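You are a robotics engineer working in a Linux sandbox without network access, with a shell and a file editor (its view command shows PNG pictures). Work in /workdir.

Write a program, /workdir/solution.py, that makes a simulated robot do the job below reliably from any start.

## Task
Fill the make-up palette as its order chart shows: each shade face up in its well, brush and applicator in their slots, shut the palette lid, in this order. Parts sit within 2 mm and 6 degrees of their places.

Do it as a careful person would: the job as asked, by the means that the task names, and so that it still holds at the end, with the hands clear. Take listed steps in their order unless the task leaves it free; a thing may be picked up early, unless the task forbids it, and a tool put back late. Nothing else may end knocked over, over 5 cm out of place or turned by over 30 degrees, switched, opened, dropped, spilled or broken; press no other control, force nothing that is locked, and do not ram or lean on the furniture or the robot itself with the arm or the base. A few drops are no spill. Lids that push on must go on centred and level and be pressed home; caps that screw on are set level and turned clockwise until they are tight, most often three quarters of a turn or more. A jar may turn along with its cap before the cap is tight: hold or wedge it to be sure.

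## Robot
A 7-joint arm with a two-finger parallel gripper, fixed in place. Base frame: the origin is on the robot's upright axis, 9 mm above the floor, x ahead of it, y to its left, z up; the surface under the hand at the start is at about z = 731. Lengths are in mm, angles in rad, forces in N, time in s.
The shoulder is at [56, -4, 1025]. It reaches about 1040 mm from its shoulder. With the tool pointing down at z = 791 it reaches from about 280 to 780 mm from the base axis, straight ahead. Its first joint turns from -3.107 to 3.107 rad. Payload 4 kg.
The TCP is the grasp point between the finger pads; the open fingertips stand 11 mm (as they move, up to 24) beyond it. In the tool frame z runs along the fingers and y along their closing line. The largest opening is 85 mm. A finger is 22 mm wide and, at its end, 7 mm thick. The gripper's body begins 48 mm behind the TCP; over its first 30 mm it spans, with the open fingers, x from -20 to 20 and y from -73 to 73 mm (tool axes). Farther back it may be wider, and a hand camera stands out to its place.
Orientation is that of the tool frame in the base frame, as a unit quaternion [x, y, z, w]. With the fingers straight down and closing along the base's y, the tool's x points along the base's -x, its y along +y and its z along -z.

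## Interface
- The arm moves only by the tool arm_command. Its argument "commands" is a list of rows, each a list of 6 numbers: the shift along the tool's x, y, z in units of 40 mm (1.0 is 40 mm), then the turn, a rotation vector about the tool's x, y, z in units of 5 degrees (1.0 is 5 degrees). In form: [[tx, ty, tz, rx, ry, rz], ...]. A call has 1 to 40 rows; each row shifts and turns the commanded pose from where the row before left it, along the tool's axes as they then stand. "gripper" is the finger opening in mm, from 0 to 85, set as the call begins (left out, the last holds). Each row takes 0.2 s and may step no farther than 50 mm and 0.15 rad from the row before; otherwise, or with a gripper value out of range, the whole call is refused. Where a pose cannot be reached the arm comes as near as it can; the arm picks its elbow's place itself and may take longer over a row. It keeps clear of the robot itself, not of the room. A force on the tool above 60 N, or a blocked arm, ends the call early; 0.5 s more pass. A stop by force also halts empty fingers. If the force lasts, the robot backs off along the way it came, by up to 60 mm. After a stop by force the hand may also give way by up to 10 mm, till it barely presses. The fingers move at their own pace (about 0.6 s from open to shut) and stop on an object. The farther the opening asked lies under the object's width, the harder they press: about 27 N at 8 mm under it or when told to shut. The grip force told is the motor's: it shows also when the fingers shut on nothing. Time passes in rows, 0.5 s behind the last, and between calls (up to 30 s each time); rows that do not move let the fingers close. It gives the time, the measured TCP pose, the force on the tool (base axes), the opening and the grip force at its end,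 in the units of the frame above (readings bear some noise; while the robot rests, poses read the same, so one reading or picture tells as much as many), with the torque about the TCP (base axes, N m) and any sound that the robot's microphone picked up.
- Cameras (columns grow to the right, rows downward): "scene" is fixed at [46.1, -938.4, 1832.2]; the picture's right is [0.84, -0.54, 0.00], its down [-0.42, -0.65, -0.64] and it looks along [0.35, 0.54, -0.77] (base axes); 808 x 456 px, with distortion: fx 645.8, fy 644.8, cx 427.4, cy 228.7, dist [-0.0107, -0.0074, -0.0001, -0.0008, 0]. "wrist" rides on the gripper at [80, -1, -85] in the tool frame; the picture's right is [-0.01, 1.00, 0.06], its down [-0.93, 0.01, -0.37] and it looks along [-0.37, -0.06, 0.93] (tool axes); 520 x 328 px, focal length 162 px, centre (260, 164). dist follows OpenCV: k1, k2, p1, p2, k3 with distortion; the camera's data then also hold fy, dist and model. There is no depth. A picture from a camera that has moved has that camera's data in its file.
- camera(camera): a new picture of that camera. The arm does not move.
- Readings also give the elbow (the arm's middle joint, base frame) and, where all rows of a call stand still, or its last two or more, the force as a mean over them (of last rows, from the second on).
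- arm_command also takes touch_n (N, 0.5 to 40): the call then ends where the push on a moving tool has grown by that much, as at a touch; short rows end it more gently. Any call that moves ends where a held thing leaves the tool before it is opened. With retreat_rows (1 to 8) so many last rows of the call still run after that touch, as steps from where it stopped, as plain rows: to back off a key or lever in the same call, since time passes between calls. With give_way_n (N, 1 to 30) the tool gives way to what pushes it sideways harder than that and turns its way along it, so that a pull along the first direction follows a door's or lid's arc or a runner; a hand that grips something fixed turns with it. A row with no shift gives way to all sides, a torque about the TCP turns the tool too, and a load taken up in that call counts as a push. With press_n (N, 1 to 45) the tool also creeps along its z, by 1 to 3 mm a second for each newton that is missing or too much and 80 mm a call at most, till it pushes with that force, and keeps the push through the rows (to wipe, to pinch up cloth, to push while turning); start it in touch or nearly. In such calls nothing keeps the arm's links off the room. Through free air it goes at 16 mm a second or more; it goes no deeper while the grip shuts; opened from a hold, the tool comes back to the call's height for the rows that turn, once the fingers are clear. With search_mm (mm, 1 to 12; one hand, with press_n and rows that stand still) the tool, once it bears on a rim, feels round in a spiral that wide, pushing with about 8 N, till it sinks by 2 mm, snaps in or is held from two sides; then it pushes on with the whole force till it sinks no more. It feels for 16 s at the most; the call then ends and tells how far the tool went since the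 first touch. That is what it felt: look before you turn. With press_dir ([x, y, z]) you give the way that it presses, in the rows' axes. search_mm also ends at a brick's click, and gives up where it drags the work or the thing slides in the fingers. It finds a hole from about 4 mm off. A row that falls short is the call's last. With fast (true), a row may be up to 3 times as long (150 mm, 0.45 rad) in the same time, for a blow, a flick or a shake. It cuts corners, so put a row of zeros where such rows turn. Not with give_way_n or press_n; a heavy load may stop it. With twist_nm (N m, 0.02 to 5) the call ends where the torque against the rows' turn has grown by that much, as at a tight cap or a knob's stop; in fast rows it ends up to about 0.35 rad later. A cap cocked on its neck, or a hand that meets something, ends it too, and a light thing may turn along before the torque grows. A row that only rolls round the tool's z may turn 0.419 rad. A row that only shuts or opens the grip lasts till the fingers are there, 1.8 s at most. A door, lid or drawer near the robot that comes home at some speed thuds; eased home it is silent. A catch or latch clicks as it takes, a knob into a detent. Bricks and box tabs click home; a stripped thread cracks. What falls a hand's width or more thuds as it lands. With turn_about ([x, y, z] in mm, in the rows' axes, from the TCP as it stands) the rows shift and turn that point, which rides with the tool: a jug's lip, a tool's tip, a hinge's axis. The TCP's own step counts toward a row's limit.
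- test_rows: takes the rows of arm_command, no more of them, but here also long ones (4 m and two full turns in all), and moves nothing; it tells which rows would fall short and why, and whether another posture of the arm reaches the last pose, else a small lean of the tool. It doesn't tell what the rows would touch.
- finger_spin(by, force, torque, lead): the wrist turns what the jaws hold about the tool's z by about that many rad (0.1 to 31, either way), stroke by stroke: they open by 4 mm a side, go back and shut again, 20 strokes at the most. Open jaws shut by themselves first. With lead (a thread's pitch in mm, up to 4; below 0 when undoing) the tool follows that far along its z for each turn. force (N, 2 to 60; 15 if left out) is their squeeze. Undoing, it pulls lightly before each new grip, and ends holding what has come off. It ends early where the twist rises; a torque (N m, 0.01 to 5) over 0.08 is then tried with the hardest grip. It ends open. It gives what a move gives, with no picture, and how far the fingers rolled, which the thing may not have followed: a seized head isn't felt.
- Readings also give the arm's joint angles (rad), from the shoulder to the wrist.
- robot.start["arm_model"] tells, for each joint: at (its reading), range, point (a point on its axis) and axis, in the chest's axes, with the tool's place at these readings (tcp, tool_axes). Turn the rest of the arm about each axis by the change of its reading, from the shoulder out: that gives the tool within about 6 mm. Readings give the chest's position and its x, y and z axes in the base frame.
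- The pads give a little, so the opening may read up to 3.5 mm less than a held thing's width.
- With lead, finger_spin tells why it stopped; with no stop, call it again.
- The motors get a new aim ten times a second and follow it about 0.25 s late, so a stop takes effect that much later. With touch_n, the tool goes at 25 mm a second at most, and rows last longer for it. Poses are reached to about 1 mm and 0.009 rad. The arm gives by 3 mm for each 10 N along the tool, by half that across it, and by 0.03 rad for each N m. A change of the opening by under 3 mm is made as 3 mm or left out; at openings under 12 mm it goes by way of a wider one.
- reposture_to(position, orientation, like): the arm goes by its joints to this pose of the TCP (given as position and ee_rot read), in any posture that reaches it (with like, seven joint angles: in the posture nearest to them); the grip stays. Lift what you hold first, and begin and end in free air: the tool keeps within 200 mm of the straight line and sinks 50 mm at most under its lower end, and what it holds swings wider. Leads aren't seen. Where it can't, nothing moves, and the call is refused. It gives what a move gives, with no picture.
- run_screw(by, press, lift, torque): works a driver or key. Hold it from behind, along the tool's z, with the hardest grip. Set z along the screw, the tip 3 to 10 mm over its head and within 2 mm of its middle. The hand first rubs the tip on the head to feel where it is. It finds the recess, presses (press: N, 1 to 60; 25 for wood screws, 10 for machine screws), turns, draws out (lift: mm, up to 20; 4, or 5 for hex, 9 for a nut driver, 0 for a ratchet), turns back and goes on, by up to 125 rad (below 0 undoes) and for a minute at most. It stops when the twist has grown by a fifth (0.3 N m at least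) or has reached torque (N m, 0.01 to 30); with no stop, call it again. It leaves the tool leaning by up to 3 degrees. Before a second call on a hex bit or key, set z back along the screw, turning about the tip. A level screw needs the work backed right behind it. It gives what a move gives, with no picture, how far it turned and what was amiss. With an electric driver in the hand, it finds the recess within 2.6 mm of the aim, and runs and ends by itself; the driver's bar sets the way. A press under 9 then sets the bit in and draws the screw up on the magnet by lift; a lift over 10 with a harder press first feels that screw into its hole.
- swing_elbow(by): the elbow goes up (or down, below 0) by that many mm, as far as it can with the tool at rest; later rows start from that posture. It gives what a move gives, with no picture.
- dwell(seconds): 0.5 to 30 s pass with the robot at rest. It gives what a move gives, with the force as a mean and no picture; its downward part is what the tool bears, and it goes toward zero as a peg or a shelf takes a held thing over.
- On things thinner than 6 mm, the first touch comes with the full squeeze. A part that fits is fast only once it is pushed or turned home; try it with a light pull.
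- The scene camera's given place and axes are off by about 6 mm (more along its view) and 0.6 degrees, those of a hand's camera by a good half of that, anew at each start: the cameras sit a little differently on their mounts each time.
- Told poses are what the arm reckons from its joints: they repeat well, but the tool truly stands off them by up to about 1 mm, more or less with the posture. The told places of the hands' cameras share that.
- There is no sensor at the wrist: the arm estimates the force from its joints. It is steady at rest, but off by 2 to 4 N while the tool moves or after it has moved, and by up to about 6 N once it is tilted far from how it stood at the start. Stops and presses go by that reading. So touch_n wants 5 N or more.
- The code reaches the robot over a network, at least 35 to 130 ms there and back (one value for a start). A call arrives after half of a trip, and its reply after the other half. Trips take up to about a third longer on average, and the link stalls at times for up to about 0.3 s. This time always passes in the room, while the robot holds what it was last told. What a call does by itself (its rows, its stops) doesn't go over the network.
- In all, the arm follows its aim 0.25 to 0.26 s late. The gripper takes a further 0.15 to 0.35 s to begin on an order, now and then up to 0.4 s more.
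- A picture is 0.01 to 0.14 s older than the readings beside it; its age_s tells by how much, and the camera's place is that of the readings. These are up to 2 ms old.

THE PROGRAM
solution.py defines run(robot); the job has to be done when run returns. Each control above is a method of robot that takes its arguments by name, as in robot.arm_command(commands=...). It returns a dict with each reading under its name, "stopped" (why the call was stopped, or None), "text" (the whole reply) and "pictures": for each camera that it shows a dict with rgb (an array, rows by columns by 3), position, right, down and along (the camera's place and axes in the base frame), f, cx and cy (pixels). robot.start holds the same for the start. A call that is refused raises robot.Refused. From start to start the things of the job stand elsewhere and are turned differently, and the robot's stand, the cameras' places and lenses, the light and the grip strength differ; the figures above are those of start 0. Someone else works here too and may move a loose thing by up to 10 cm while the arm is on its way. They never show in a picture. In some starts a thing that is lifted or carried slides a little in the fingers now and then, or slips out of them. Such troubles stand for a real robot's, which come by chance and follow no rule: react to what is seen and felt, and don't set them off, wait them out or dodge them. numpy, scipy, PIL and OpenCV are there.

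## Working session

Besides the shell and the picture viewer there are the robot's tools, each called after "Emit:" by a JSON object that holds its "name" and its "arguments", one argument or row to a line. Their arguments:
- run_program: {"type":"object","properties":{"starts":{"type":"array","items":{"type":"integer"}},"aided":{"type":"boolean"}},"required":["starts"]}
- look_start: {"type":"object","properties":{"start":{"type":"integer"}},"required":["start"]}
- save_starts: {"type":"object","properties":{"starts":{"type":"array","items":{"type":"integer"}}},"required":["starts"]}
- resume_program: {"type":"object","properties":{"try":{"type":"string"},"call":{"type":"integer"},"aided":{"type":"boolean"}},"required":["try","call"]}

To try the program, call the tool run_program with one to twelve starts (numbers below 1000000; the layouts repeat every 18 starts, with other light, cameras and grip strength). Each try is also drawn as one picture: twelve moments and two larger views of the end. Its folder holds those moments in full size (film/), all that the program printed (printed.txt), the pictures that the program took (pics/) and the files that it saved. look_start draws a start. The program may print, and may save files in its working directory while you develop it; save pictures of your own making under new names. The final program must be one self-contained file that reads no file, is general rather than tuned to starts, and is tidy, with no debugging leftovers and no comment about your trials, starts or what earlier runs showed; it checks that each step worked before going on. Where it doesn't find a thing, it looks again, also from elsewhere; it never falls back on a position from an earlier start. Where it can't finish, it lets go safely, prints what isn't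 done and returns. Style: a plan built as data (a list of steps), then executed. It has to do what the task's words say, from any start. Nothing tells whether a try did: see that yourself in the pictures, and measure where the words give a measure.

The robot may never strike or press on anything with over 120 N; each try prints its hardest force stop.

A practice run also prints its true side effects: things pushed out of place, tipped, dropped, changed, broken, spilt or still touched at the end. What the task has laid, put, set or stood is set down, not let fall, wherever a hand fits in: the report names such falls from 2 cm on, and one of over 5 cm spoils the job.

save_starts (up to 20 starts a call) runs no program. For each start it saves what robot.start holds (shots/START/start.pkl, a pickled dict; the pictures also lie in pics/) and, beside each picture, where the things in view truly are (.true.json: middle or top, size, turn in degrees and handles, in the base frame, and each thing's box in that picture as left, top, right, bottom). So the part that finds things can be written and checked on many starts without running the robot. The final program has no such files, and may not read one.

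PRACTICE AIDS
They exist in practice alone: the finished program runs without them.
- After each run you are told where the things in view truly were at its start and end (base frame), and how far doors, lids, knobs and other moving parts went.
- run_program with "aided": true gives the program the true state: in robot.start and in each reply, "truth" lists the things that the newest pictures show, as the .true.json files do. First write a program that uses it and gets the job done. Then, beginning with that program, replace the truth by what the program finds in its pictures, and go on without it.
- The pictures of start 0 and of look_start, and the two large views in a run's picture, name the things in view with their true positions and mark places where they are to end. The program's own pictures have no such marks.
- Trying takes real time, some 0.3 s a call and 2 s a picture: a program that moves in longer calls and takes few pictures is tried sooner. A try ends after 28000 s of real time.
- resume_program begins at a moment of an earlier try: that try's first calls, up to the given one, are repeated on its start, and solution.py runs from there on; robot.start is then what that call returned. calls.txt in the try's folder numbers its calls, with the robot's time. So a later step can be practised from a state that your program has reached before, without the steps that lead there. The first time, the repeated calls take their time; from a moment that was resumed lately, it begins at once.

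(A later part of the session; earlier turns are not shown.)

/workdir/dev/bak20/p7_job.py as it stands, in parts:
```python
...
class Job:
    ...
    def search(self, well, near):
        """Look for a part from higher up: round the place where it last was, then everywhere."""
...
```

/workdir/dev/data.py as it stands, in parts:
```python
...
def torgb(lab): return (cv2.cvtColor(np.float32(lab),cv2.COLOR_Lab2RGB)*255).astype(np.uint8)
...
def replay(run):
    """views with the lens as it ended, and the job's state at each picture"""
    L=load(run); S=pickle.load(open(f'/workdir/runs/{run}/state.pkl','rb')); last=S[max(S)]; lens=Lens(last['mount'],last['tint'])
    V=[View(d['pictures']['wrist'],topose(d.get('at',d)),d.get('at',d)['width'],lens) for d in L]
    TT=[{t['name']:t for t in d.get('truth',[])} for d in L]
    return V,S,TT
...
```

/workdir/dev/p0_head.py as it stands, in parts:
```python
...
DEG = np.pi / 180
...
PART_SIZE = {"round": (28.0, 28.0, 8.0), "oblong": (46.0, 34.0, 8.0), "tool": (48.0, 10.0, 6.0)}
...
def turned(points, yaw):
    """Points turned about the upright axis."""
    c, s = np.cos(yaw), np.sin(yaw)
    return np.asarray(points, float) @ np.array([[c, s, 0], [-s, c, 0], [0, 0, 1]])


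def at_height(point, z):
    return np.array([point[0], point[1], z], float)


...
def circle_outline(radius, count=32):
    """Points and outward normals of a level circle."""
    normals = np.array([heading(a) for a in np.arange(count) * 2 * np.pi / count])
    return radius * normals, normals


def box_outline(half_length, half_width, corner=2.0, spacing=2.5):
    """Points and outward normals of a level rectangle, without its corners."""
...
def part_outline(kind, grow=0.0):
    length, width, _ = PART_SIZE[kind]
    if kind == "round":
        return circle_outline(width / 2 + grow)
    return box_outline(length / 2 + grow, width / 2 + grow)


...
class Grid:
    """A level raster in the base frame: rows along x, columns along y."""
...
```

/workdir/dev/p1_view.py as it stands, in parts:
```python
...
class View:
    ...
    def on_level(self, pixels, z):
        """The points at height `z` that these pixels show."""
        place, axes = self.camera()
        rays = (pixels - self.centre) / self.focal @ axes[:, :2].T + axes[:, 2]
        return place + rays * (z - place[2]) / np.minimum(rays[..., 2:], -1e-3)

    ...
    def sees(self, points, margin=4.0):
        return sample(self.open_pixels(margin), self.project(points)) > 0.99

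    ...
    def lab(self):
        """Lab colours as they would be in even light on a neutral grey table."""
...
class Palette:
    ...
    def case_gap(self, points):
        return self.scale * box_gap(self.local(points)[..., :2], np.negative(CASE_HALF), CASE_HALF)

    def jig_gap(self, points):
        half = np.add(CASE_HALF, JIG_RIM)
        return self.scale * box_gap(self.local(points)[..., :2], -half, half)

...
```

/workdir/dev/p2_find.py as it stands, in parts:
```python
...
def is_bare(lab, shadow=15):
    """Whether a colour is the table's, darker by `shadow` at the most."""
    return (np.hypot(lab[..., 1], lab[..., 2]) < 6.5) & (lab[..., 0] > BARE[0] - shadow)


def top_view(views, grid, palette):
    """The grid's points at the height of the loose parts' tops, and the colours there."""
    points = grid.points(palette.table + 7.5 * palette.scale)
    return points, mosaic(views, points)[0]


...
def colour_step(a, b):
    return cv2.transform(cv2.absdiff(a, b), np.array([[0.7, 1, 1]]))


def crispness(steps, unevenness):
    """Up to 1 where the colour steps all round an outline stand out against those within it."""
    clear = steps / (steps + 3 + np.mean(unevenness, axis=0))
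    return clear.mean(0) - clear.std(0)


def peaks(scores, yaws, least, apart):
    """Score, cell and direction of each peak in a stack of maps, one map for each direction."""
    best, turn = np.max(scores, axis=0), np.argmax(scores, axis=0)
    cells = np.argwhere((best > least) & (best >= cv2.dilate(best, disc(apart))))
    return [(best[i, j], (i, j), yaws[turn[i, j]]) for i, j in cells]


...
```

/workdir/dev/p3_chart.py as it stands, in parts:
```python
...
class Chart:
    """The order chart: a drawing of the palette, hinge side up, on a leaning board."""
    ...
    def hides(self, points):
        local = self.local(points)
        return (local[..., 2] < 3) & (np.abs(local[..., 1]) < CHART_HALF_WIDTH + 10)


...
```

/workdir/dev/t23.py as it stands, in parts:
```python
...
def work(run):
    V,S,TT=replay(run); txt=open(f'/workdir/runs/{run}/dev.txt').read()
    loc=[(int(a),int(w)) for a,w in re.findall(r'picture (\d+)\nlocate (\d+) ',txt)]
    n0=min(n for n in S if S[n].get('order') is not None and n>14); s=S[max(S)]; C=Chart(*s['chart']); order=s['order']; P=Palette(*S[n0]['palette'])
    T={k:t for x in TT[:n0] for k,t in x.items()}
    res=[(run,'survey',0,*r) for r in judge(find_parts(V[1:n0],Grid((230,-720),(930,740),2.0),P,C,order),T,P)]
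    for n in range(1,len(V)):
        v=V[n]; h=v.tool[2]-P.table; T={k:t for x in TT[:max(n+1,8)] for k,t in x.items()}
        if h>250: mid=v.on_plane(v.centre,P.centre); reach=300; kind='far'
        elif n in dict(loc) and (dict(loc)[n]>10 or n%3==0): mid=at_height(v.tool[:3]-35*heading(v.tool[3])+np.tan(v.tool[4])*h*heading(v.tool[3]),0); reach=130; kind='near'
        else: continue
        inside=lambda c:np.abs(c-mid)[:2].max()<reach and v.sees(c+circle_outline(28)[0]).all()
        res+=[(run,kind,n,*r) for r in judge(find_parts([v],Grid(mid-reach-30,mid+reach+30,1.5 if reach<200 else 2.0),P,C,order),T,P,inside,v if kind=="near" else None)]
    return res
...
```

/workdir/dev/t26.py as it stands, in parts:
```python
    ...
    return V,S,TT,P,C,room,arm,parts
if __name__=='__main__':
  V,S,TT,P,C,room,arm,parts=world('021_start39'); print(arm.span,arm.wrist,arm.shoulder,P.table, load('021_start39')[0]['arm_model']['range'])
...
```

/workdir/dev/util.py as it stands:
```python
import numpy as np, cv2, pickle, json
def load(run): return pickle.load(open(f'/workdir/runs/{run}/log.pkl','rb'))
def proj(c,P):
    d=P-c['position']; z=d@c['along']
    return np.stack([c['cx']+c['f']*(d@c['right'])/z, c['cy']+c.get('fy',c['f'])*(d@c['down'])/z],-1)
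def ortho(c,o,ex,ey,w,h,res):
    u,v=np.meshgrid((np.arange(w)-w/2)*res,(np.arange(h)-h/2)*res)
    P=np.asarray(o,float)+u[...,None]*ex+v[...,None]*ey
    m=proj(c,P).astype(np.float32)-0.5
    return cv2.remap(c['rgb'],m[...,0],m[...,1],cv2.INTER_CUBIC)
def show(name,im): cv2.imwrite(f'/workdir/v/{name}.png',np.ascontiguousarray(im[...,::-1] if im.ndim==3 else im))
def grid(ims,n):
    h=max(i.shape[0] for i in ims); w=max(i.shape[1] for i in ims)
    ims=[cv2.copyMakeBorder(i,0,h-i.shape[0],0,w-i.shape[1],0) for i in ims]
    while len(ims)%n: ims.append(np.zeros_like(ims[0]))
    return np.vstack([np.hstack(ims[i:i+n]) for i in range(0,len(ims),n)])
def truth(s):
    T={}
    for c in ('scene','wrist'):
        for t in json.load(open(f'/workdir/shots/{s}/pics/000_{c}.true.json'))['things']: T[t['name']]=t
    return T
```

View /workdir/runs/040_start5421/film.png

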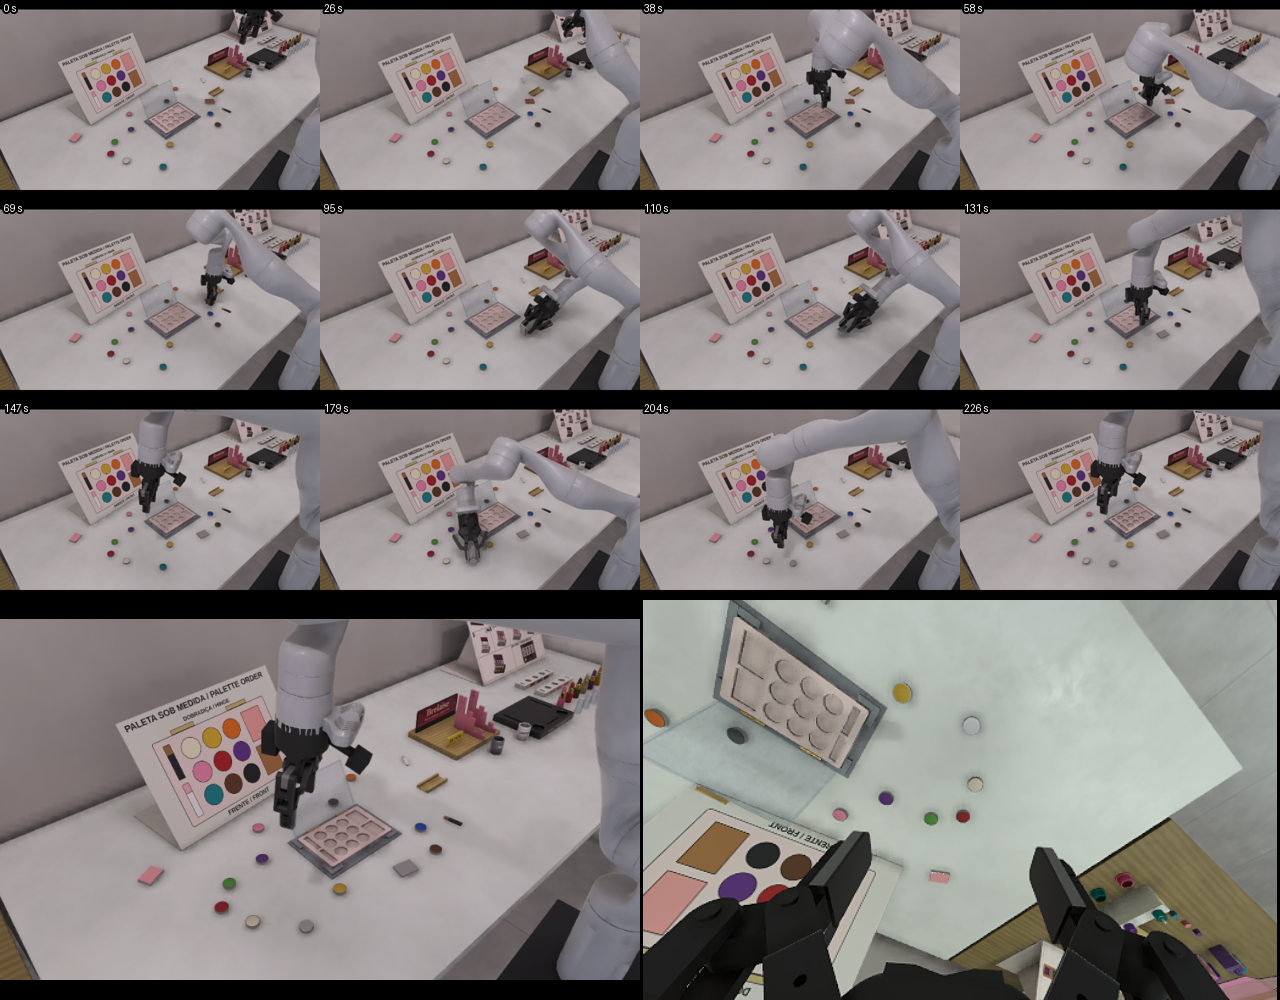

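Emit:
{"name": "run_program", "arguments": {
  "starts": [5419,5420,5422,5423,5424,5425],
  "aided": true
}}

```text
start 5419: the program ran to its end; ended at 239 s after 151 calls; force stops 0; side effects: none; picture: runs/041_start5419/film.png
truly, at the start (base frame, mm): cream eyeshadow middle [435.0, 209.0, 748.0], turned 53.0 degrees; gold eyeshadow middle [447.0, 43.0, 748.0], turned -162.0 degrees; orange eyeshadow middle [684.0, 382.0, 748.0], turned 87.0 degrees; pink eyeshadow middle [669.0, 108.0, 748.0], turned -42.0 degrees; red eyeshadow middle [474.0, 478.0, 748.0], turned -130.0 degrees; purple eyeshadow middle [633.0, 571.0, 748.0], turned -144.0 degrees; teal eyeshadow middle [763.0, -20.0, 748.0], turned -98.0 degrees; brown eyeshadow middle [540.0, 492.0, 748.0], turned 123.0 degrees; black eyeshadow middle [355.0, 581.0, 748.0], turned 64.0 degrees; pink blusher middle [476.0, 555.0, 748.0], turned -46.0 degrees; brown bronzer middle [338.0, 221.0, 748.0], turned 102.0 degrees; eye brush middle [483.0, -3.0, 747.0], turned -118.0 degrees; sponge applicator middle [673.0, -29.0, 747.0], turned -103.0 degrees; palette lid middle [644.0, 266.0, 818.0], turned to 112.3 degrees (shut 0.0, open 125.0); blue eyeshadow middle [546.0, 101.0, 748.0], turned -68.0 degrees; palette case middle [548.0, 265.0, 754.0], turned -89.0 degrees
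truly, at the end (base frame, mm): 
truly, parts that move: palette lid turns from 0 (shut) to 125 (open) degrees: 112.3 at the start, 112.3 to 112.6 on the way, 112.6 at the end
The palette is filled and shut.

start 5420: the program ran to its end; ended at 247 s after 150 calls; force stops 0; side effects: none; picture: runs/041_start5420/film.png
truly, at the start (base frame, mm): cream eyeshadow middle [740.0, 67.0, 748.0], turned -116.0 degrees; gold eyeshadow middle [484.0, 68.0, 748.0], turned -121.0 degrees; orange eyeshadow middle [426.0, -40.0, 748.0], turned -119.0 degrees; pink eyeshadow middle [418.0, 177.0, 748.0], turned -10.0 degrees; red eyeshadow middle [361.0, 201.0, 748.0], turned -165.0 degrees; purple eyeshadow middle [466.0, 323.0, 748.0], turned 35.0 degrees; teal eyeshadow middle [397.0, 468.0, 748.0], turned 58.0 degrees; brown eyeshadow middle [658.0, -147.0, 748.0], turned 71.0 degrees; black eyeshadow middle [696.0, 267.0, 748.0], turned -135.0 degrees; pink blusher middle [743.0, -33.0, 748.0], turned -143.0 degrees; brown bronzer middle [322.0, 417.0, 748.0], turned 1.0 degrees; eye brush middle [529.0, -16.0, 747.0], turned -67.0 degrees; sponge applicator middle [528.0, -159.0, 747.0], turned -79.0 degrees; palette lid middle [685.0, 205.0, 808.0], turned to 125.0 degrees (shut 0.0, open 125.0); palette case middle [580.0, 197.0, 753.0], turned -86.0 degrees
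truly, at the end (base frame, mm): cream eyeshadow middle [740.0, 67.0, 748.0], turned -116.0 degrees; gold eyeshadow middle [484.0, 68.0, 748.0], turned -121.0 degrees; orange eyeshadow middle [426.0, -40.0, 748.0], turned -119.0 degrees; pink eyeshadow middle [418.0, 177.0, 748.0], turned -10.0 degrees; red eyeshadow middle [361.0, 201.0, 748.0], turned -165.0 degrees; purple eyeshadow middle [466.0, 323.0, 748.0], turned 35.0 degrees; teal eyeshadow middle [461.0, 420.0, 748.0], turned -51.0 degrees; brown eyeshadow middle [658.0, -147.0, 748.0], turned 71.0 degrees; black eyeshadow middle [696.0, 267.0, 748.0], turned -135.0 degrees; pink blusher middle [743.0, -33.0, 748.0], turned -143.0 degrees; brown bronzer middle [380.0, 360.0, 748.0], turned 28.0 degrees; eye brush middle [529.0, -16.0, 747.0], turned -67.0 degrees; sponge applicator middle [528.0, -159.0, 747.0], turned -79.0 degrees; palette lid middle [685.0, 205.0, 808.0], turned to 125.0 degrees (shut 0.0, open 125.0); palette case middle [580.0, 197.0, 753.0], turned -86.0 degrees; blue eyeshadow middle [571.0, 44.0, 748.0], turned -52.0 degrees
truly, parts that move: palette lid turns from 0 (shut) to 125 (open) degrees: 125 at the start, 125 to 125 on the way, 125 at the end
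The palette is filled and shut.

start 5422: the program ran to its end; ended at 306 s after 191 calls; force stops 0; side effects: none; picture: runs/041_start5422/film.png
truly, at the start (base frame, mm): cream eyeshadow middle [738.0, -112.0, 739.0], turned 132.0 degrees; gold eyeshadow middle [328.0, 214.0, 739.0], turned 146.0 degrees; orange eyeshadow middle [621.0, 457.0, 739.0], turned -88.0 degrees; pink eyeshadow middle [765.0, 118.0, 739.0], turned -125.0 degrees; red eyeshadow middle [474.0, 395.0, 739.0], turned -157.0 degrees; purple eyeshadow middle [504.0, 156.0, 739.0], turned -18.0 degrees; teal eyeshadow middle [430.0, 496.0, 739.0], turned -57.0 degrees; brown eyeshadow middle [562.0, 90.0, 739.0], turned -150.0 degrees; black eyeshadow middle [521.0, 341.0, 739.0], turned 131.0 degrees; pink blusher middle [461.0, 632.0, 739.0], turned 134.0 degrees; brown bronzer middle [517.0, 571.0, 739.0], turned 139.0 degrees; eye brush middle [712.0, -3.0, 738.0], turned -36.0 degrees; sponge applicator middle [764.0, -11.0, 738.0], turned -73.0 degrees; palette lid middle [719.0, 307.0, 804.0], turned to 118.1 degrees (shut 0.0, open 125.0); green eyeshadow middle [521.0, 501.0, 739.0], turned -47.0 degrees
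truly, at the end (base frame, mm): 
truly, parts that move: palette lid turns from 0 (shut) to 125 (open) degrees: 118.1 at the start, 118.1 to 119.9 on the way, 119.9 at the end
Setback in step 'fill the front oblong well': the fingers did not close on the part
Setback in step 'fill the front oblong well': the pan did not stay between the fingers
The palette is filled and shut.

start 5423: the program ran to its end; ended at 256 s after 164 calls; force stops 0; side effects: none; picture: runs/041_start5423/film.png
truly, at the start (base frame, mm): cream eyeshadow middle [749.0, 31.0, 744.0], turned -87.0 degrees; gold eyeshadow middle [367.0, 1.0, 744.0], turned 166.0 degrees; orange eyeshadow middle [581.0, -242.0, 744.0], turned 0.0 degrees; pink eyeshadow middle [602.0, 308.0, 744.0], turned 112.0 degrees; red eyeshadow middle [449.0, 416.0, 744.0], turned -130.0 degrees; purple eyeshadow middle [549.0, 373.0, 744.0], turned 3.0 degrees; teal eyeshadow middle [688.0, -41.0, 744.0], turned 25.0 degrees; brown eyeshadow middle [677.0, 429.0, 744.0], turned 87.0 degrees; black eyeshadow middle [757.0, 172.0, 744.0], turned -38.0 degrees; pink blusher middle [471.0, 153.0, 744.0], turned 19.0 degrees; brown bronzer middle [513.0, 303.0, 744.0], turned 34.0 degrees; eye brush middle [487.0, -88.0, 743.0], turned -69.0 degrees; sponge applicator middle [702.0, -172.0, 743.0], turned -83.0 degrees; palette lid middle [685.0, 132.0, 810.0], turned to 113.5 degrees (shut 0.0, open 125.0); palette case middle [593.0, 128.0, 749.0], turned -87.0 degrees; blue eyeshadow middle [519.0, -32.0, 744.0], turned -81.0 degrees
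truly, at the end (base frame, mm): 
truly, parts that move: palette lid turns from 0 (shut) to 125 (open) degrees: 113.5 at the start, 113.5 to 114.2 on the way, 114.2 at the end
Setback in step 'fill the front oblong well': the fingers did not close on the part
The palette is filled and shut.

start 5424: the program ran to its end; ended at 458 s after 299 calls; force stops 0; side effects: none; picture: runs/041_start5424/film.png
truly, at the start (base frame, mm): cream eyeshadow middle [529.0, -96.0, 751.0], turned 165.0 degrees; gold eyeshadow middle [634.0, 462.0, 751.0], turned -128.0 degrees; orange eyeshadow middle [750.0, 463.0, 751.0], turned 2.0 degrees; pink eyeshadow middle [634.0, 245.0, 751.0], turned -3.0 degrees; red eyeshadow middle [553.0, 326.0, 751.0], turned 170.0 degrees; purple eyeshadow middle [535.0, 274.0, 751.0], turned 105.0 degrees; teal eyeshadow middle [425.0, -261.0, 751.0], turned -31.0 degrees; brown eyeshadow middle [471.0, 365.0, 751.0], turned -160.0 degrees; black eyeshadow middle [479.0, 281.0, 751.0], turned 101.0 degrees; pink blusher middle [750.0, -83.0, 751.0], turned 161.0 degrees; brown bronzer middle [440.0, -85.0, 751.0], turned -55.0 degrees; eye brush middle [686.0, -78.0, 750.0], turned -78.0 degrees; sponge applicator middle [476.0, -129.0, 750.0], turned -94.0 degrees; palette lid middle [661.0, 101.0, 813.0], turned to 114.1 degrees (shut 0.0, open 125.0); grey swab cup middle [519.0, -397.0, 767.0], turned -43.0 degrees; white swab cup middle [520.0, -464.0, 767.0], turned -111.0 degrees
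truly, at the end (base frame, mm): cream eyeshadow middle [529.0, -96.0, 751.0], turned 165.0 degrees; gold eyeshadow middle [634.0, 462.0, 751.0], turned -128.0 degrees; orange eyeshadow middle [750.0, 463.0, 751.0], turned 2.0 degrees; pink eyeshadow middle [634.0, 245.0, 751.0], turned -3.0 degrees; red eyeshadow middle [553.0, 326.0, 751.0], turned 170.0 degrees; purple eyeshadow middle [535.0, 274.0, 751.0], turned 105.0 degrees; teal eyeshadow middle [452.0, -227.0, 756.0], turned 80.0 degrees; brown eyeshadow middle [471.0, 365.0, 751.0], turned -160.0 degrees; black eyeshadow middle [479.0, 281.0, 751.0], turned 101.0 degrees; brown bronzer middle [460.0, -201.0, 751.0], turned 154.0 degrees; sponge applicator middle [476.0, -129.0, 750.0], turned -94.0 degrees; palette lid middle [662.0, 101.0, 813.0], turned to 114.6 degrees (shut 0.0, open 125.0)
truly, parts that move: palette lid turns from 0 (shut) to 125 (open) degrees: 114.1 at the start, 114.1 to 114.6 on the way, 114.6 at the end
Setback in step 'fill the front left round well': the pan did not stay between the fingers
Setback in step 'fill the front left round well': the part is not to be seen
Setback in step 'fill the front left round well': the part is not to be seen
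Setback in step 'fill the front left round well': the part is not to be seen
Setback in step 'fill the front left round well': the part is not to be seen
Setback in step 'fill the front left round well': the part is not to be seen
Setback in step 'fill the front left round well': the part is not to be seen
Setback in step 'fill the front left round well': the part is not to be seen
The palette is filled and shut.

start 5425: the program ran to its end; ended at 240 s after 147 calls; force stops 0; side effects: none; picture: runs/041_start5425/film.png
truly, at the start (base frame, mm): cream eyeshadow middle [427.0, 49.0, 739.0], turned -83.0 degrees; gold eyeshadow middle [761.0, 306.0, 739.0], turned -86.0 degrees; orange eyeshadow middle [783.0, 219.0, 739.0], turned -83.0 degrees; pink eyeshadow middle [342.0, 195.0, 739.0], turned -83.0 degrees; red eyeshadow middle [781.0, 146.0, 739.0], turned 59.0 degrees; purple eyeshadow middle [680.0, -142.0, 739.0], turned -161.0 degrees; teal eyeshadow middle [439.0, -33.0, 739.0], turned -126.0 degrees; brown eyeshadow middle [553.0, -183.0, 739.0], turned 60.0 degrees; black eyeshadow middle [608.0, 356.0, 739.0], turned 144.0 degrees; pink blusher middle [730.0, 103.0, 739.0], turned -128.0 degrees; brown bronzer middle [751.0, -114.0, 739.0], turned -168.0 degrees; eye brush middle [447.0, -156.0, 738.0], turned -131.0 degrees; sponge applicator middle [700.0, -240.0, 738.0], turned -60.0 degrees; palette lid middle [674.0, 56.0, 800.0], turned to 116.6 degrees (shut 0.0, open 125.0); blue eyeshadow middle [586.0, -132.0, 739.0], turned -71.0 degrees; palette case middle [584.0, 58.0, 744.0], turned -91.0 degrees
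truly, at the end (base frame, mm): 
truly, parts that move: palette lid turns from 0 (shut) to 125 (open) degrees: 116.6 at the start, 116.6 to 116.7 on the way, 116.7 at the end
The palette is filled and shut.
```

```bash
cd /workdir && grep -h '^flip\|^RESULT\|^TROUBLE' runs/041_*/dev.txt | cut -c1-110 | uniq; for s in 5422 5424; do echo; grep -B22 'did not stay' runs/041_start$s/dev.txt | grep -v "picture" | cut -c1-150; grep -B22 'did not stay' runs/041_start$s/dev.txt | grep -o "picture.*" | tr '\n' ' '; done
```

```text
flip [360.   240.   744.84] 110 744.31 G([339.1 220.6 764.6] [12.  0.  0.] w35.6 o51 tw0 False) -0.37
RESULT TRUE [[359.0, 241.0, 749.0], 19.0, 178]
flip [400.   120.   744.32] 90 744.31 G([763.8 -20.5 766.6] [75.  0.  0.] w29.3 o37 tw0 False) -0.09
RESULT TRUE [[763.0, -20.0, 748.0], -98.0, 0]
flip [380.   360.   744.67] 70 743.92 G([322.  416.9 764.4] [92.  0.  0.] w34.6 o50 tw0 False) 0.14
RESULT TRUE [[380.0, 360.0, 748.0], 28.0, 180]
flip [460.   420.   744.31] 110 743.92 G([397.7 468.2 765.4] [30.  0.  0.] w28.5 o44 tw0 False) -0.35
RESULT TRUE [[461.0, 420.0, 748.0], -51.0, 180]
TROUBLE the fingers did not close on the part
flip [440.  320.  741.9] 90 734.25 G([586.1 557.9 756.9] [49. 16.  0.] w34.8 o50 tw0 False) 3.11
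TROUBLE the pan did not stay between the fingers
flip [440.  260.  734.9] 90 734.25 G([441.9 319.2 754.6] [130.   0.   0.] w34.8 o50 tw0 False) 0.05
RESULT TRUE [[442.0, 258.0, 740.0], -146.0, 177]
flip [420.   460.   734.63] 110 734.25 G([430.2 496.7 755.7] [45.  0.  0.] w28.7 o44 tw0 False) 0.15
RESULT TRUE [[430.0, 496.0, 739.0], -57.0, 0]
TROUBLE the fingers did not close on the part
flip [420.   260.   740.61] 110 740.19 G([433.8 343.8 760.8] [-56.   0.   0.] w33.8 o49 tw0 False) -0.25
RESULT TRUE [[419.0, 265.0, 744.0], 16.0, 179]
flip [440.    60.   740.43] 90 740.19 G([688.7 -39.2 761.8] [-0.  0.  0.] w27.8 o43 tw0 False) -0.33
RESULT TRUE [[688.0, -41.0, 744.0], 25.0, 0]
flip [ 460.   -200.    747.85] 90 747.14 G([440.7 -85.6 768.1] [35.  0.  0.] w31.9 o47 tw0 False) 0.27
RESULT TRUE [[460.0, -201.0, 752.0], 154.0, 178]
flip [ 460.   -200.    754.92] 90 747.14 G([ 425.3 -260.8  768.9] [-15.   0.   0.] w26.2 o41 tw0 False) 0.41
TROUBLE the pan did not stay between the fingers
TROUBLE the part is not to be seen
flip [440.   140.   735.89] 110 735.54 G([ 751.3 -115.1  756.4] [101.   0.   0.] w32.1 o47 tw0 False) -0.02
RESULT TRUE [[441.0, 140.0, 740.0], 0.0, 178]
flip [440.   -40.   735.95] 90 735.54 G([438.9 -34.1 757.3] [-0.  0.  0.] w26.4 o41 tw0 False) 0.03
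RESULT TRUE [[439.0, -33.0, 739.0], -126.0, 0]

   #55 arm_ 5 {} t 97.1 [585.8, 557.9, 788.3] w 50.0 F [-1.0, 0.4, -2.2] q7 -0.3   
grasp G([586.1 557.9 756.9] [49. 16.  0.] w34.8 o50 tw0 False)
   #56 arm_ 17 {'touch_n': 6} t 100.6 [585.7, 557.7, 757.6] w 50.0 F [0.3, -1.8, 1.8] q7 -0.4 in row 14: the force on the tool changed b  
floor 0.71
   #57 arm_ 2 {} t 101.5 [585.8, 558.1, 759.7] w 50.0 F [-0.2, -1.4, -0.3] q7 -0.4   
   #58 arm_ 1 {'gripper': 29.8} t 102.8 [585.8, 558.1, 759.8] w 34.3 F [-0.1, -1.5, -0.3] q7 -0.4   
   #59 arm_ 1 {'gripper': 29.8} t 103.5 [585.8, 558.1, 759.8] w 34.3 F [-0.2, -1.5, -0.3] q7 -0.4   
pick 34.3 34.8 2.95 TRUE [[587.0, 559.0, 739.0], 139.0, 0]
   #60 arm_ 4 {} t 104.9 [585.6, 557.6, 792.8] w 34.3 F [0.2, -1.3, -1.0] q7 -0.3   
route [[442.0, 318.0, 787.0]]
   #61 arm_ 16 {} t 108.8 [442.0, 317.3, 786.8] w 34.3 F [1.1, -1.9, -0.7] q7 0.9   
   #62 arm_ 17 {'touch_n': 6} t 111.6 [442.1, 317.9, 764.5] w 34.3 F [0.4, -0.7, 3.1] q7 0.9 in row 11: the force on the tool changed b  
flip [440.  320.  741.9] 90 734.25 G([586.1 557.9 756.9] [49. 16.  0.] w34.8 o50 tw0 False) 3.11
   #63 arm_ 1 {'gripper': 41.8} t 113.2 [442.6, 317.0, 764.6] w 42.4 F [-0.6, -0.6, 2.9] q7 0.9   
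   #64 arm_ 1 {'gripper': 41.8} t 113.9 [442.5, 317.0, 764.6] w 42.4 F [-0.6, -0.6, 2.9] q7 0.9   
open TRUE [[441.0, 318.0, 739.0], -140.0, 0]
   #66 arm_ 11 {} t 116.8 [443.8, 315.8, 767.9] w 42.4 F [-1.3, -1.7, 2.1] q7 1.1   
   #67 arm_ 1 {'gripper': 29.8} t 118.0 [443.8, 315.8, 768.2] w 30.5 F [-0.6, -1.0, 2.1] q7 1.1   
   #68 arm_ 1 {'gripper': 29.8} t 118.8 [443.8, 315.8, 768.2] w 30.5 F [-0.6, -0.9, 2.3] q7 1.1   
shut TRUE [[441.0, 318.0, 739.0], -140.0, 0]
TROUBLE the pan did not stay between the fingers
picture 18 picture 19 
   #101 arm_ 19 {} t 174.3 [460.0, -199.4, 801.7] w 26.0 F [0.1, -0.9, 0.0] q7 -0.7   
   #102 arm_ 17 {'touch_n': 6} t 177.2 [460.2, -199.3, 779.1] w 26.0 F [0.3, -0.3, 1.1] q7 -0.7 in row 12: the force on the tool changed b  
flip [ 460.   -200.    754.92] 90 747.14 G([ 425.3 -260.8  768.9] [-15.   0.   0.] w26.2 o41 tw0 False) 0.41
   #103 arm_ 1 {'gripper': 33.2} t 178.5 [460.4, -199.2, 779.1] w 33.5 F [0.5, -0.2, 0.6] q7 -0.7   
open TRUE [[461.0, -199.0, 759.0], -132.0, 0]
   #105 arm_ 11 {} t 181.4 [463.0, -194.5, 780.6] w 33.5 F [-2.1, -0.7, 0.3] q7 -1.2   
   #106 arm_ 1 {'gripper': 21.2} t 182.7 [463.1, -194.5, 780.8] w 26.0 F [-1.5, -0.1, 1.4] q7 -1.2   
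   #107 arm_ 1 {'gripper': 21.2} t 183.5 [463.1, -194.5, 780.8] w 26.0 F [-1.6, -0.1, 1.4] q7 -1.2   
shut TRUE [[461.0, -199.0, 759.0], -132.0, 0]
   #109 arm_ 20 {} t 188.3 [450.4, -220.1, 783.0] w 26.0 F [2.5, -1.2, 3.4] q7 -0.2   
   #110 arm_ 17 {'touch_n': 6} t 190.6 [450.1, -220.3, 777.2] w 26.0 F [3.0, -1.4, 4.8] q7 -0.2 in row 8: the force on the tool changed by  
down TRUE [[460.0, -200.0, 772.0], 160.0, 88]
   #112 arm_ 1 {'gripper': 33.2} t 192.4 [449.4, -219.5, 777.1] w 33.5 F [3.5, -2.6, 2.2] q7 -0.2   
open TRUE [[452.0, -227.0, 756.0], 80.0, 154]
   #114 arm_ 16 {} t 196.4 [468.0, -184.3, 781.7] w 33.5 F [0.0, -0.3, 0.8] q7 -1.2   
   #115 arm_ 1 {'gripper': 21.2} t 197.6 [468.0, -184.3, 781.8] w 21.6 F [-0.1, -0.2, 0.7] q7 -1.2   
shut TRUE [[452.0, -227.0, 756.0], 80.0, 154]
TROUBLE the pan did not stay between the fingers
picture 32 picture 33 picture 34 picture 35 picture 36 
```

```bash
cd /workdir/dev && cat > backs.py <<'E'
from data import *
import re
def cases():
    out=[]
    for run in ['040_start5418','040_start5421']+[f'041_start{s}' for s in (5419,5420,5422,5423,5424,5425)]:
        V,S,TT=replay(run); flips=[]; pics=[]; on=False
        for l in open(f'/workdir/runs/{run}/dev.txt'):
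            if l.startswith('flip'): spot=np.array([float(x) for x in re.findall(r'-?[\d.]+',l.split(']')[0])])
            if l.startswith('cling'): pics=[]
            m=re.search(r'picture (\d+)',l)
            if m: pics.append(int(m[1]))
            if l.startswith('RESULT'):
                kind='round' if flips else 'oblong'
                t=eval(l[12:]); yaw=0
                if kind=='oblong': spot=np.array(t[0]); yaw=t[1]*DEG
                flips.append((kind,spot,yaw))
                for k,n in enumerate(pics): out.append((run,n,V[n],S[n],list(flips),k<3))
    V,S,TT=replay('038_start5417')
    for n in (65,66,67,71,72): out.append(('038_start5417',n,V[n],S[n],[('round',np.array([604,-254,0.]),0)],n==65))
    return out
if __name__=='__main__':
    ims=[]
    for run,n,v,s,fl,close in cases():
        P=Palette(*s['palette']); c=fl[-1][1]
        g=Grid(c-40,c+40,1.0); pts,lab=top_view([v],g,P)
        ims.append(cv2.resize(torgb(lab),(104,104)))
    show('a',grid(ims,14))
E
python backs.py
```

```text
(no output)
```

View /workdir/v/a.png

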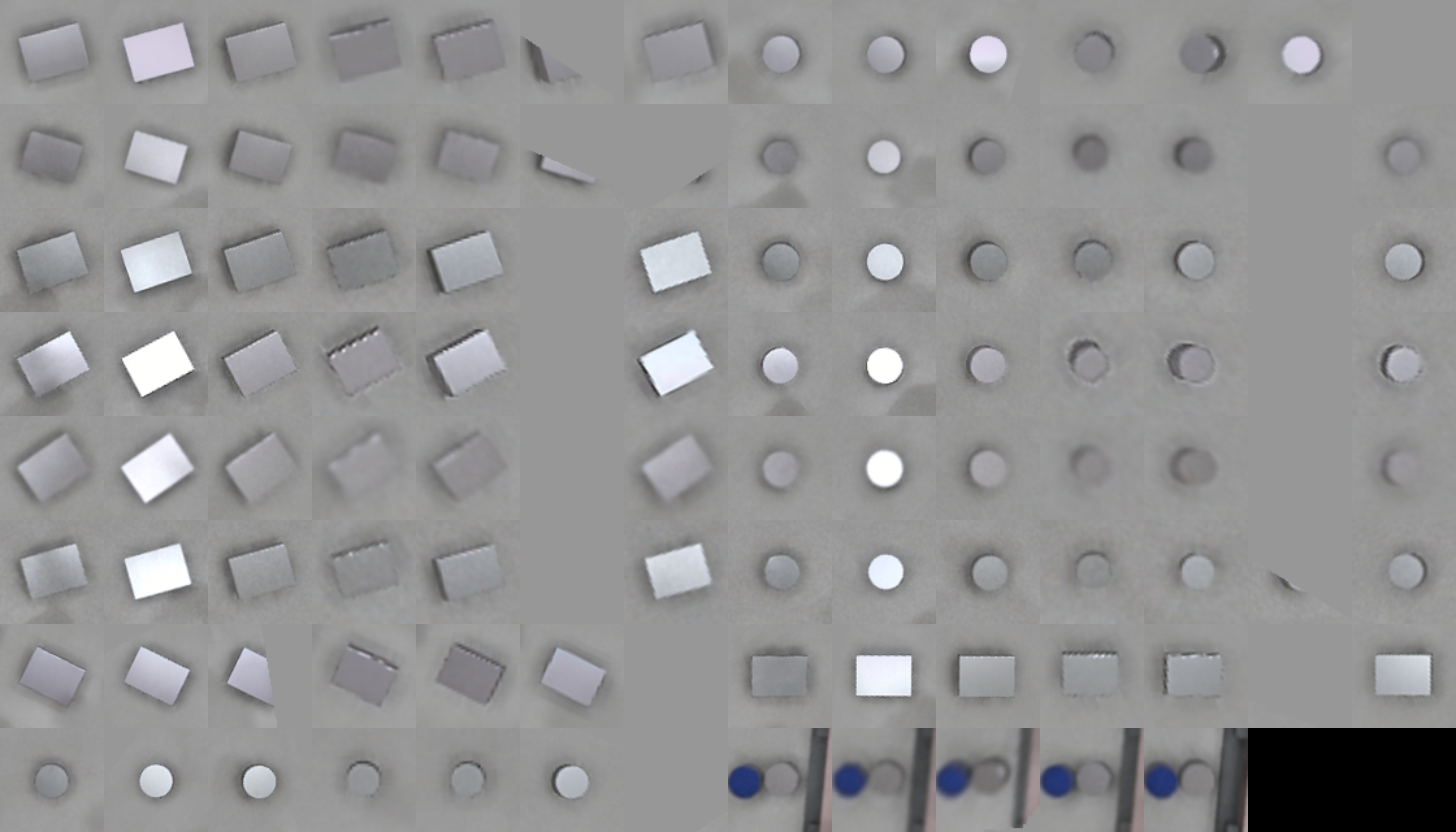

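```bash
cd /workdir/dev && cat > t30.py <<'E'
from backs import *
def find_pans2(lab, cell, kind, least, inner_at, rings):
    length, width, _ = PART_SIZE[kind]
    points, normals = (circle_outline(width / 2, 12) if kind == "round"
                       else box_outline(length / 2, width / 2, corner=4.5, spacing=9.0))
    pad = int(40 / cell)
    padded = cv2.copyMakeBorder(lab, *[pad] * 4, cv2.BORDER_REPLICATE)
    def colours(out, yaw):
        corners = pad + np.rint(turned(points + out * normals, yaw) / cell).astype(int)
        return [padded[i:i + lab.shape[0], j:j + lab.shape[1]] for i, j, _ in corners]
    yaws, scores = np.arange(0, 1 if kind == "round" else 180, 10) * DEG, []
    for yaw in yaws:
        inner = colours(inner_at, yaw)
        steps = np.max([[colour_step(a, b) for a, b in zip(inner, colours(out, yaw))] for out in rings], axis=0)
        scores.append(crispness(steps, [colour_step(a, lab) for a in inner]))
    return peaks(scores, yaws, least, 14 / cell)
C=cases()
for inner,rings in ((-4.5,(4.6,)),(-4.5,(1.0,2.5,4.6)),(-3.5,(0.5,2.0))):
    tp={True:[],False:[]}; fp=[]
    for run,n,v,s,fl,close in C:
        P=Palette(*s['palette']); kind,c,yaw=fl[-1]
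        if not v.sees(at_height(c,P.table+8)+part_outline(kind,6)[0]).all(): continue
        r=160 if close else 330
        cc=c if close else v.on_level(v.centre,P.centre[2])
        g=Grid(cc-r,cc+r,1.5 if close else 2.0); pts,lab=top_view([v],g,P)
        bare = np.float32(is_bare(lab) | (P.jig_gap(pts) < 0)); opn = cv2.blur(bare, (int(110 / g.cell),) * 2) > 0.45
        best=0;worst=(0,)
        for sc,spot,y in find_pans2(lab,g.cell/P.scale,kind,0.2,inner,rings):
            col=lab[spot]
            if not opn[spot] or Chart(*s['chart']).hides(pts[spot]) or np.hypot(*col[1:])>13 or col[0]<42: continue
            if np.linalg.norm((pts[spot]-c)[:2])<5: best=max(best,sc)
            elif all(np.linalg.norm((pts[spot]-f[1])[:2])>20 for f in fl) and P.case_gap(pts[spot])>0 and v.sees(pts[spot]+part_outline(kind,6)[0]).all(): worst=max(worst,(round(float(sc),2),run,n,kind,pts[spot][:2].round().tolist(),col.round().tolist()))
        tp[close].append(round(float(best),2)); fp.append(worst)
    print(inner,rings); print(' close',sorted(tp[True])[:24]); print(' far',sorted(tp[False])); print(' fp',*sorted(fp,reverse=True)[:6],sep='\n   ')
E
python t30.py
```

```text
-4.5 (4.6,)
 close [0.0, 0.0, 0.42, 0.46, 0.46, 0.47, 0.47, 0.47, 0.48, 0.48, 0.49, 0.51, 0.51, 0.52, 0.53, 0.55, 0.56, 0.56, 0.56, 0.57, 0.57, 0.59, 0.62, 0.67]
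 far [0.0, 0.0, 0.0, 0.0, 0.35, 0.37, 0.39, 0.41, 0.41, 0.41, 0.43, 0.45, 0.45, 0.46, 0.48, 0.48, 0.48, 0.49, 0.5, 0.51, 0.51, 0.52, 0.52, 0.52, 0.54, 0.54, 0.54, 0.54, 0.56, 0.56, 0.59, 0.6, 0.61, 0.61, 0.62, 0.63, 0.63, 0.63, 0.67, 0.69, 0.7, 0.7, 0.7, 0.73, 0.74, 0.84, 0.85, 0.86]
 fp
   (0.77, '041_start5425', 44, 'round', [425.0, 48.0], [68.0, -2.0, 11.0])
   (0.77, '041_start5425', 42, 'round', [426.0, 49.0], [67.0, -2.0, 12.0])
   (0.77, '041_start5425', 41, 'round', [426.0, 49.0], [68.0, -2.0, 11.0])
   (0.77, '041_start5420', 49, 'round', [738.0, 67.0], [82.0, 1.0, 11.0])
   (0.71, '041_start5425', 45, 'round', [425.0, 47.0], [68.0, -1.0, 11.0])
   (0.71, '041_start5419', 44, 'round', [435.0, 209.0], [61.0, -1.0, 12.0])
-4.5 (1.0, 2.5, 4.6)
 close [0.0, 0.49, 0.5, 0.5, 0.5, 0.51, 0.51, 0.52, 0.54, 0.54, 0.54, 0.55, 0.56, 0.57, 0.57, 0.59, 0.61, 0.61, 0.61, 0.61, 0.62, 0.62, 0.65, 0.69]
 far [0.0, 0.0, 0.0, 0.0, 0.41, 0.42, 0.44, 0.44, 0.46, 0.46, 0.47, 0.49, 0.5, 0.5, 0.52, 0.52, 0.53, 0.53, 0.53, 0.54, 0.55, 0.55, 0.55, 0.56, 0.57, 0.58, 0.58, 0.58, 0.58, 0.59, 0.61, 0.64, 0.64, 0.65, 0.65, 0.66, 0.67, 0.69, 0.7, 0.71, 0.71, 0.71, 0.75, 0.75, 0.75, 0.84, 0.86, 0.86]
 fp
   (0.8, '041_start5425', 42, 'round', [427.0, 48.0], [67.0, -2.0, 11.0])
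   (0.79, '041_start5425', 41, 'round', [426.0, 49.0], [68.0, -2.0, 11.0])
   (0.77, '041_start5425', 44, 'round', [425.0, 48.0], [68.0, -2.0, 11.0])
   (0.77, '041_start5420', 49, 'round', [738.0, 67.0], [82.0, 1.0, 11.0])
   (0.72, '041_start5425', 45, 'round', [425.0, 47.0], [68.0, -1.0, 11.0])
   (0.72, '041_start5419', 44, 'round', [435.0, 207.0], [61.0, -1.0, 12.0])
-3.5 (0.5, 2.0)
 close [0.43, 0.44, 0.44, 0.46, 0.48, 0.48, 0.48, 0.48, 0.49, 0.5, 0.5, 0.52, 0.52, 0.53, 0.53, 0.55, 0.55, 0.57, 0.57, 0.57, 0.58, 0.59, 0.6, 0.66]
 far [0.0, 0.0, 0.0, 0.31, 0.34, 0.35, 0.37, 0.38, 0.4, 0.4, 0.41, 0.42, 0.42, 0.42, 0.44, 0.44, 0.44, 0.45, 0.47, 0.47, 0.48, 0.48, 0.48, 0.49, 0.49, 0.49, 0.49, 0.5, 0.5, 0.51, 0.51, 0.51, 0.53, 0.53, 0.54, 0.54, 0.55, 0.56, 0.59, 0.61, 0.64, 0.7, 0.71, 0.74, 0.75, 0.83, 0.84, 0.84]
 fp
   (0.73, '041_start5425', 44, 'round', [425.0, 48.0], [68.0, -2.0, 11.0])
   (0.72, '041_start5425', 42, 'round', [427.0, 49.0], [67.0, -2.0, 12.0])
   (0.72, '041_start5425', 41, 'round', [427.0, 48.0], [67.0, -2.0, 11.0])
   (0.68, '041_start5425', 45, 'round', [425.0, 47.0], [68.0, -1.0, 11.0])
   (0.62, '041_start5419', 44, 'round', [437.0, 209.0], [59.0, -1.0, 12.0])
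   (0.61, '041_start5420', 49, 'round', [738.0, 69.0], [81.0, 1.0, 12.0])
```

```bash
cd /workdir/dev && sed -i 's/np.hypot(\*col\[1:\])>13 or col\[0\]<42/np.hypot(*col[1:])>14 or col[2]>4.5 or col[0]<42/; s/best=max(best,sc)/best=max(best,sc); cols.append(col)/; s/^C=cases()/C=cases(); cols=[]/; s/,(-3.5,(0.5,2.0)))/,(-4,(0.5,2.5,4.6)))/; s/\[:6\],sep/[:7],sep/' t30.py && echo "print(np.percentile(cols,[0,2,50,98,100],axis=0))" >> t30.py && python t30.py
```

```text
-4.5 (4.6,)
 close [0.0, 0.0, 0.42, 0.46, 0.46, 0.47, 0.47, 0.47, 0.48, 0.48, 0.49, 0.51, 0.51, 0.52, 0.53, 0.55, 0.56, 0.56, 0.56, 0.57, 0.57, 0.59, 0.62, 0.67]
 far [0.0, 0.0, 0.0, 0.0, 0.35, 0.37, 0.39, 0.41, 0.41, 0.41, 0.43, 0.45, 0.45, 0.46, 0.48, 0.48, 0.48, 0.49, 0.5, 0.51, 0.51, 0.52, 0.52, 0.52, 0.54, 0.54, 0.54, 0.54, 0.56, 0.56, 0.59, 0.6, 0.61, 0.61, 0.62, 0.63, 0.63, 0.63, 0.67, 0.69, 0.7, 0.7, 0.7, 0.73, 0.74, 0.84, 0.85, 0.86]
 fp
   (0.55, '041_start5425', 44, 'round', [521.0, 152.0], [44.0, -2.0, -3.0])
   (0.52, '041_start5423', 48, 'round', [527.0, 47.0], [43.0, -1.0, -3.0])
   (0.49, '041_start5425', 45, 'round', [517.0, -35.0], [47.0, -1.0, -3.0])
   (0.48, '041_start5420', 49, 'round', [520.0, 93.0], [46.0, 0.0, -5.0])
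   (0.47, '041_start5420', 46, 'round', [512.0, 138.0], [42.0, -0.0, -3.0])
   (0.47, '041_start5420', 43, 'round', [502.0, 425.0], [54.0, -0.0, 0.0])
   (0.47, '041_start5419', 43, 'round', [197.0, 174.0], [45.0, -2.0, 2.0])
-4.5 (1.0, 2.5, 4.6)
 close [0.0, 0.49, 0.5, 0.5, 0.5, 0.51, 0.51, 0.52, 0.54, 0.54, 0.54, 0.55, 0.56, 0.57, 0.57, 0.59, 0.61, 0.61, 0.61, 0.61, 0.62, 0.62, 0.65, 0.69]
 far [0.0, 0.0, 0.0, 0.0, 0.41, 0.42, 0.44, 0.44, 0.46, 0.46, 0.47, 0.49, 0.5, 0.5, 0.52, 0.52, 0.53, 0.53, 0.53, 0.54, 0.55, 0.55, 0.55, 0.56, 0.57, 0.58, 0.58, 0.58, 0.58, 0.59, 0.61, 0.64, 0.64, 0.65, 0.65, 0.66, 0.67, 0.69, 0.7, 0.71, 0.71, 0.71, 0.75, 0.75, 0.75, 0.84, 0.86, 0.86]
 fp
   (0.55, '041_start5425', 44, 'round', [521.0, 152.0], [44.0, -2.0, -3.0])
   (0.55, '041_start5420', 46, 'round', [516.0, 108.0], [42.0, 0.0, -4.0])
   (0.52, '041_start5423', 48, 'round', [527.0, 47.0], [43.0, -1.0, -3.0])
   (0.52, '041_start5420', 45, 'round', [507.0, 281.0], [43.0, 1.0, -5.0])
   (0.51, '041_start5420', 43, 'round', [502.0, 425.0], [54.0, -0.0, 0.0])
   (0.5, '041_start5423', 45, 'round', [520.0, 223.0], [44.0, -2.0, -1.0])
   (0.5, '041_start5420', 49, 'round', [520.0, 93.0], [46.0, 0.0, -5.0])
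-4 (0.5, 2.5, 4.6)
 close [0.0, 0.47, 0.48, 0.49, 0.49, 0.51, 0.52, 0.53, 0.53, 0.54, 0.54, 0.54, 0.54, 0.56, 0.57, 0.58, 0.58, 0.58, 0.59, 0.61, 0.61, 0.61, 0.62, 0.69]
 far [0.0, 0.0, 0.0, 0.4, 0.42, 0.42, 0.43, 0.46, 0.47, 0.47, 0.48, 0.48, 0.49, 0.49, 0.49, 0.49, 0.5, 0.52, 0.52, 0.52, 0.52, 0.54, 0.54, 0.54, 0.55, 0.55, 0.57, 0.57, 0.58, 0.59, 0.61, 0.62, 0.62, 0.64, 0.64, 0.65, 0.65, 0.66, 0.66, 0.67, 0.69, 0.71, 0.71, 0.75, 0.75, 0.83, 0.84, 0.86]
 fp
   (0.55, '041_start5420', 46, 'round', [516.0, 108.0], [42.0, 0.0, -4.0])
   (0.52, '041_start5423', 48, 'round', [527.0, 47.0], [43.0, -1.0, -3.0])
   (0.5, '041_start5423', 45, 'round', [520.0, 223.0], [44.0, -2.0, -1.0])
   (0.5, '041_start5420', 47, 'round', [503.0, 279.0], [43.0, -0.0, -4.0])
   (0.48, '041_start5422', 51, 'round', [528.0, 273.0], [45.0, 0.0, -4.0])
   (0.48, '041_start5420', 43, 'round', [502.0, 425.0], [54.0, -0.0, 0.0])
   (0.47, '041_start5425', 41, 'round', [518.0, 103.0], [42.0, -2.0, -2.0])
[[ 48.23  -1.62  -9.52]
 [ 49.68  -1.2   -9.06]
 [ 64.35   0.98  -2.46]
 [100.     5.7    0.  ]
 [100.     5.97   0.08]]
```

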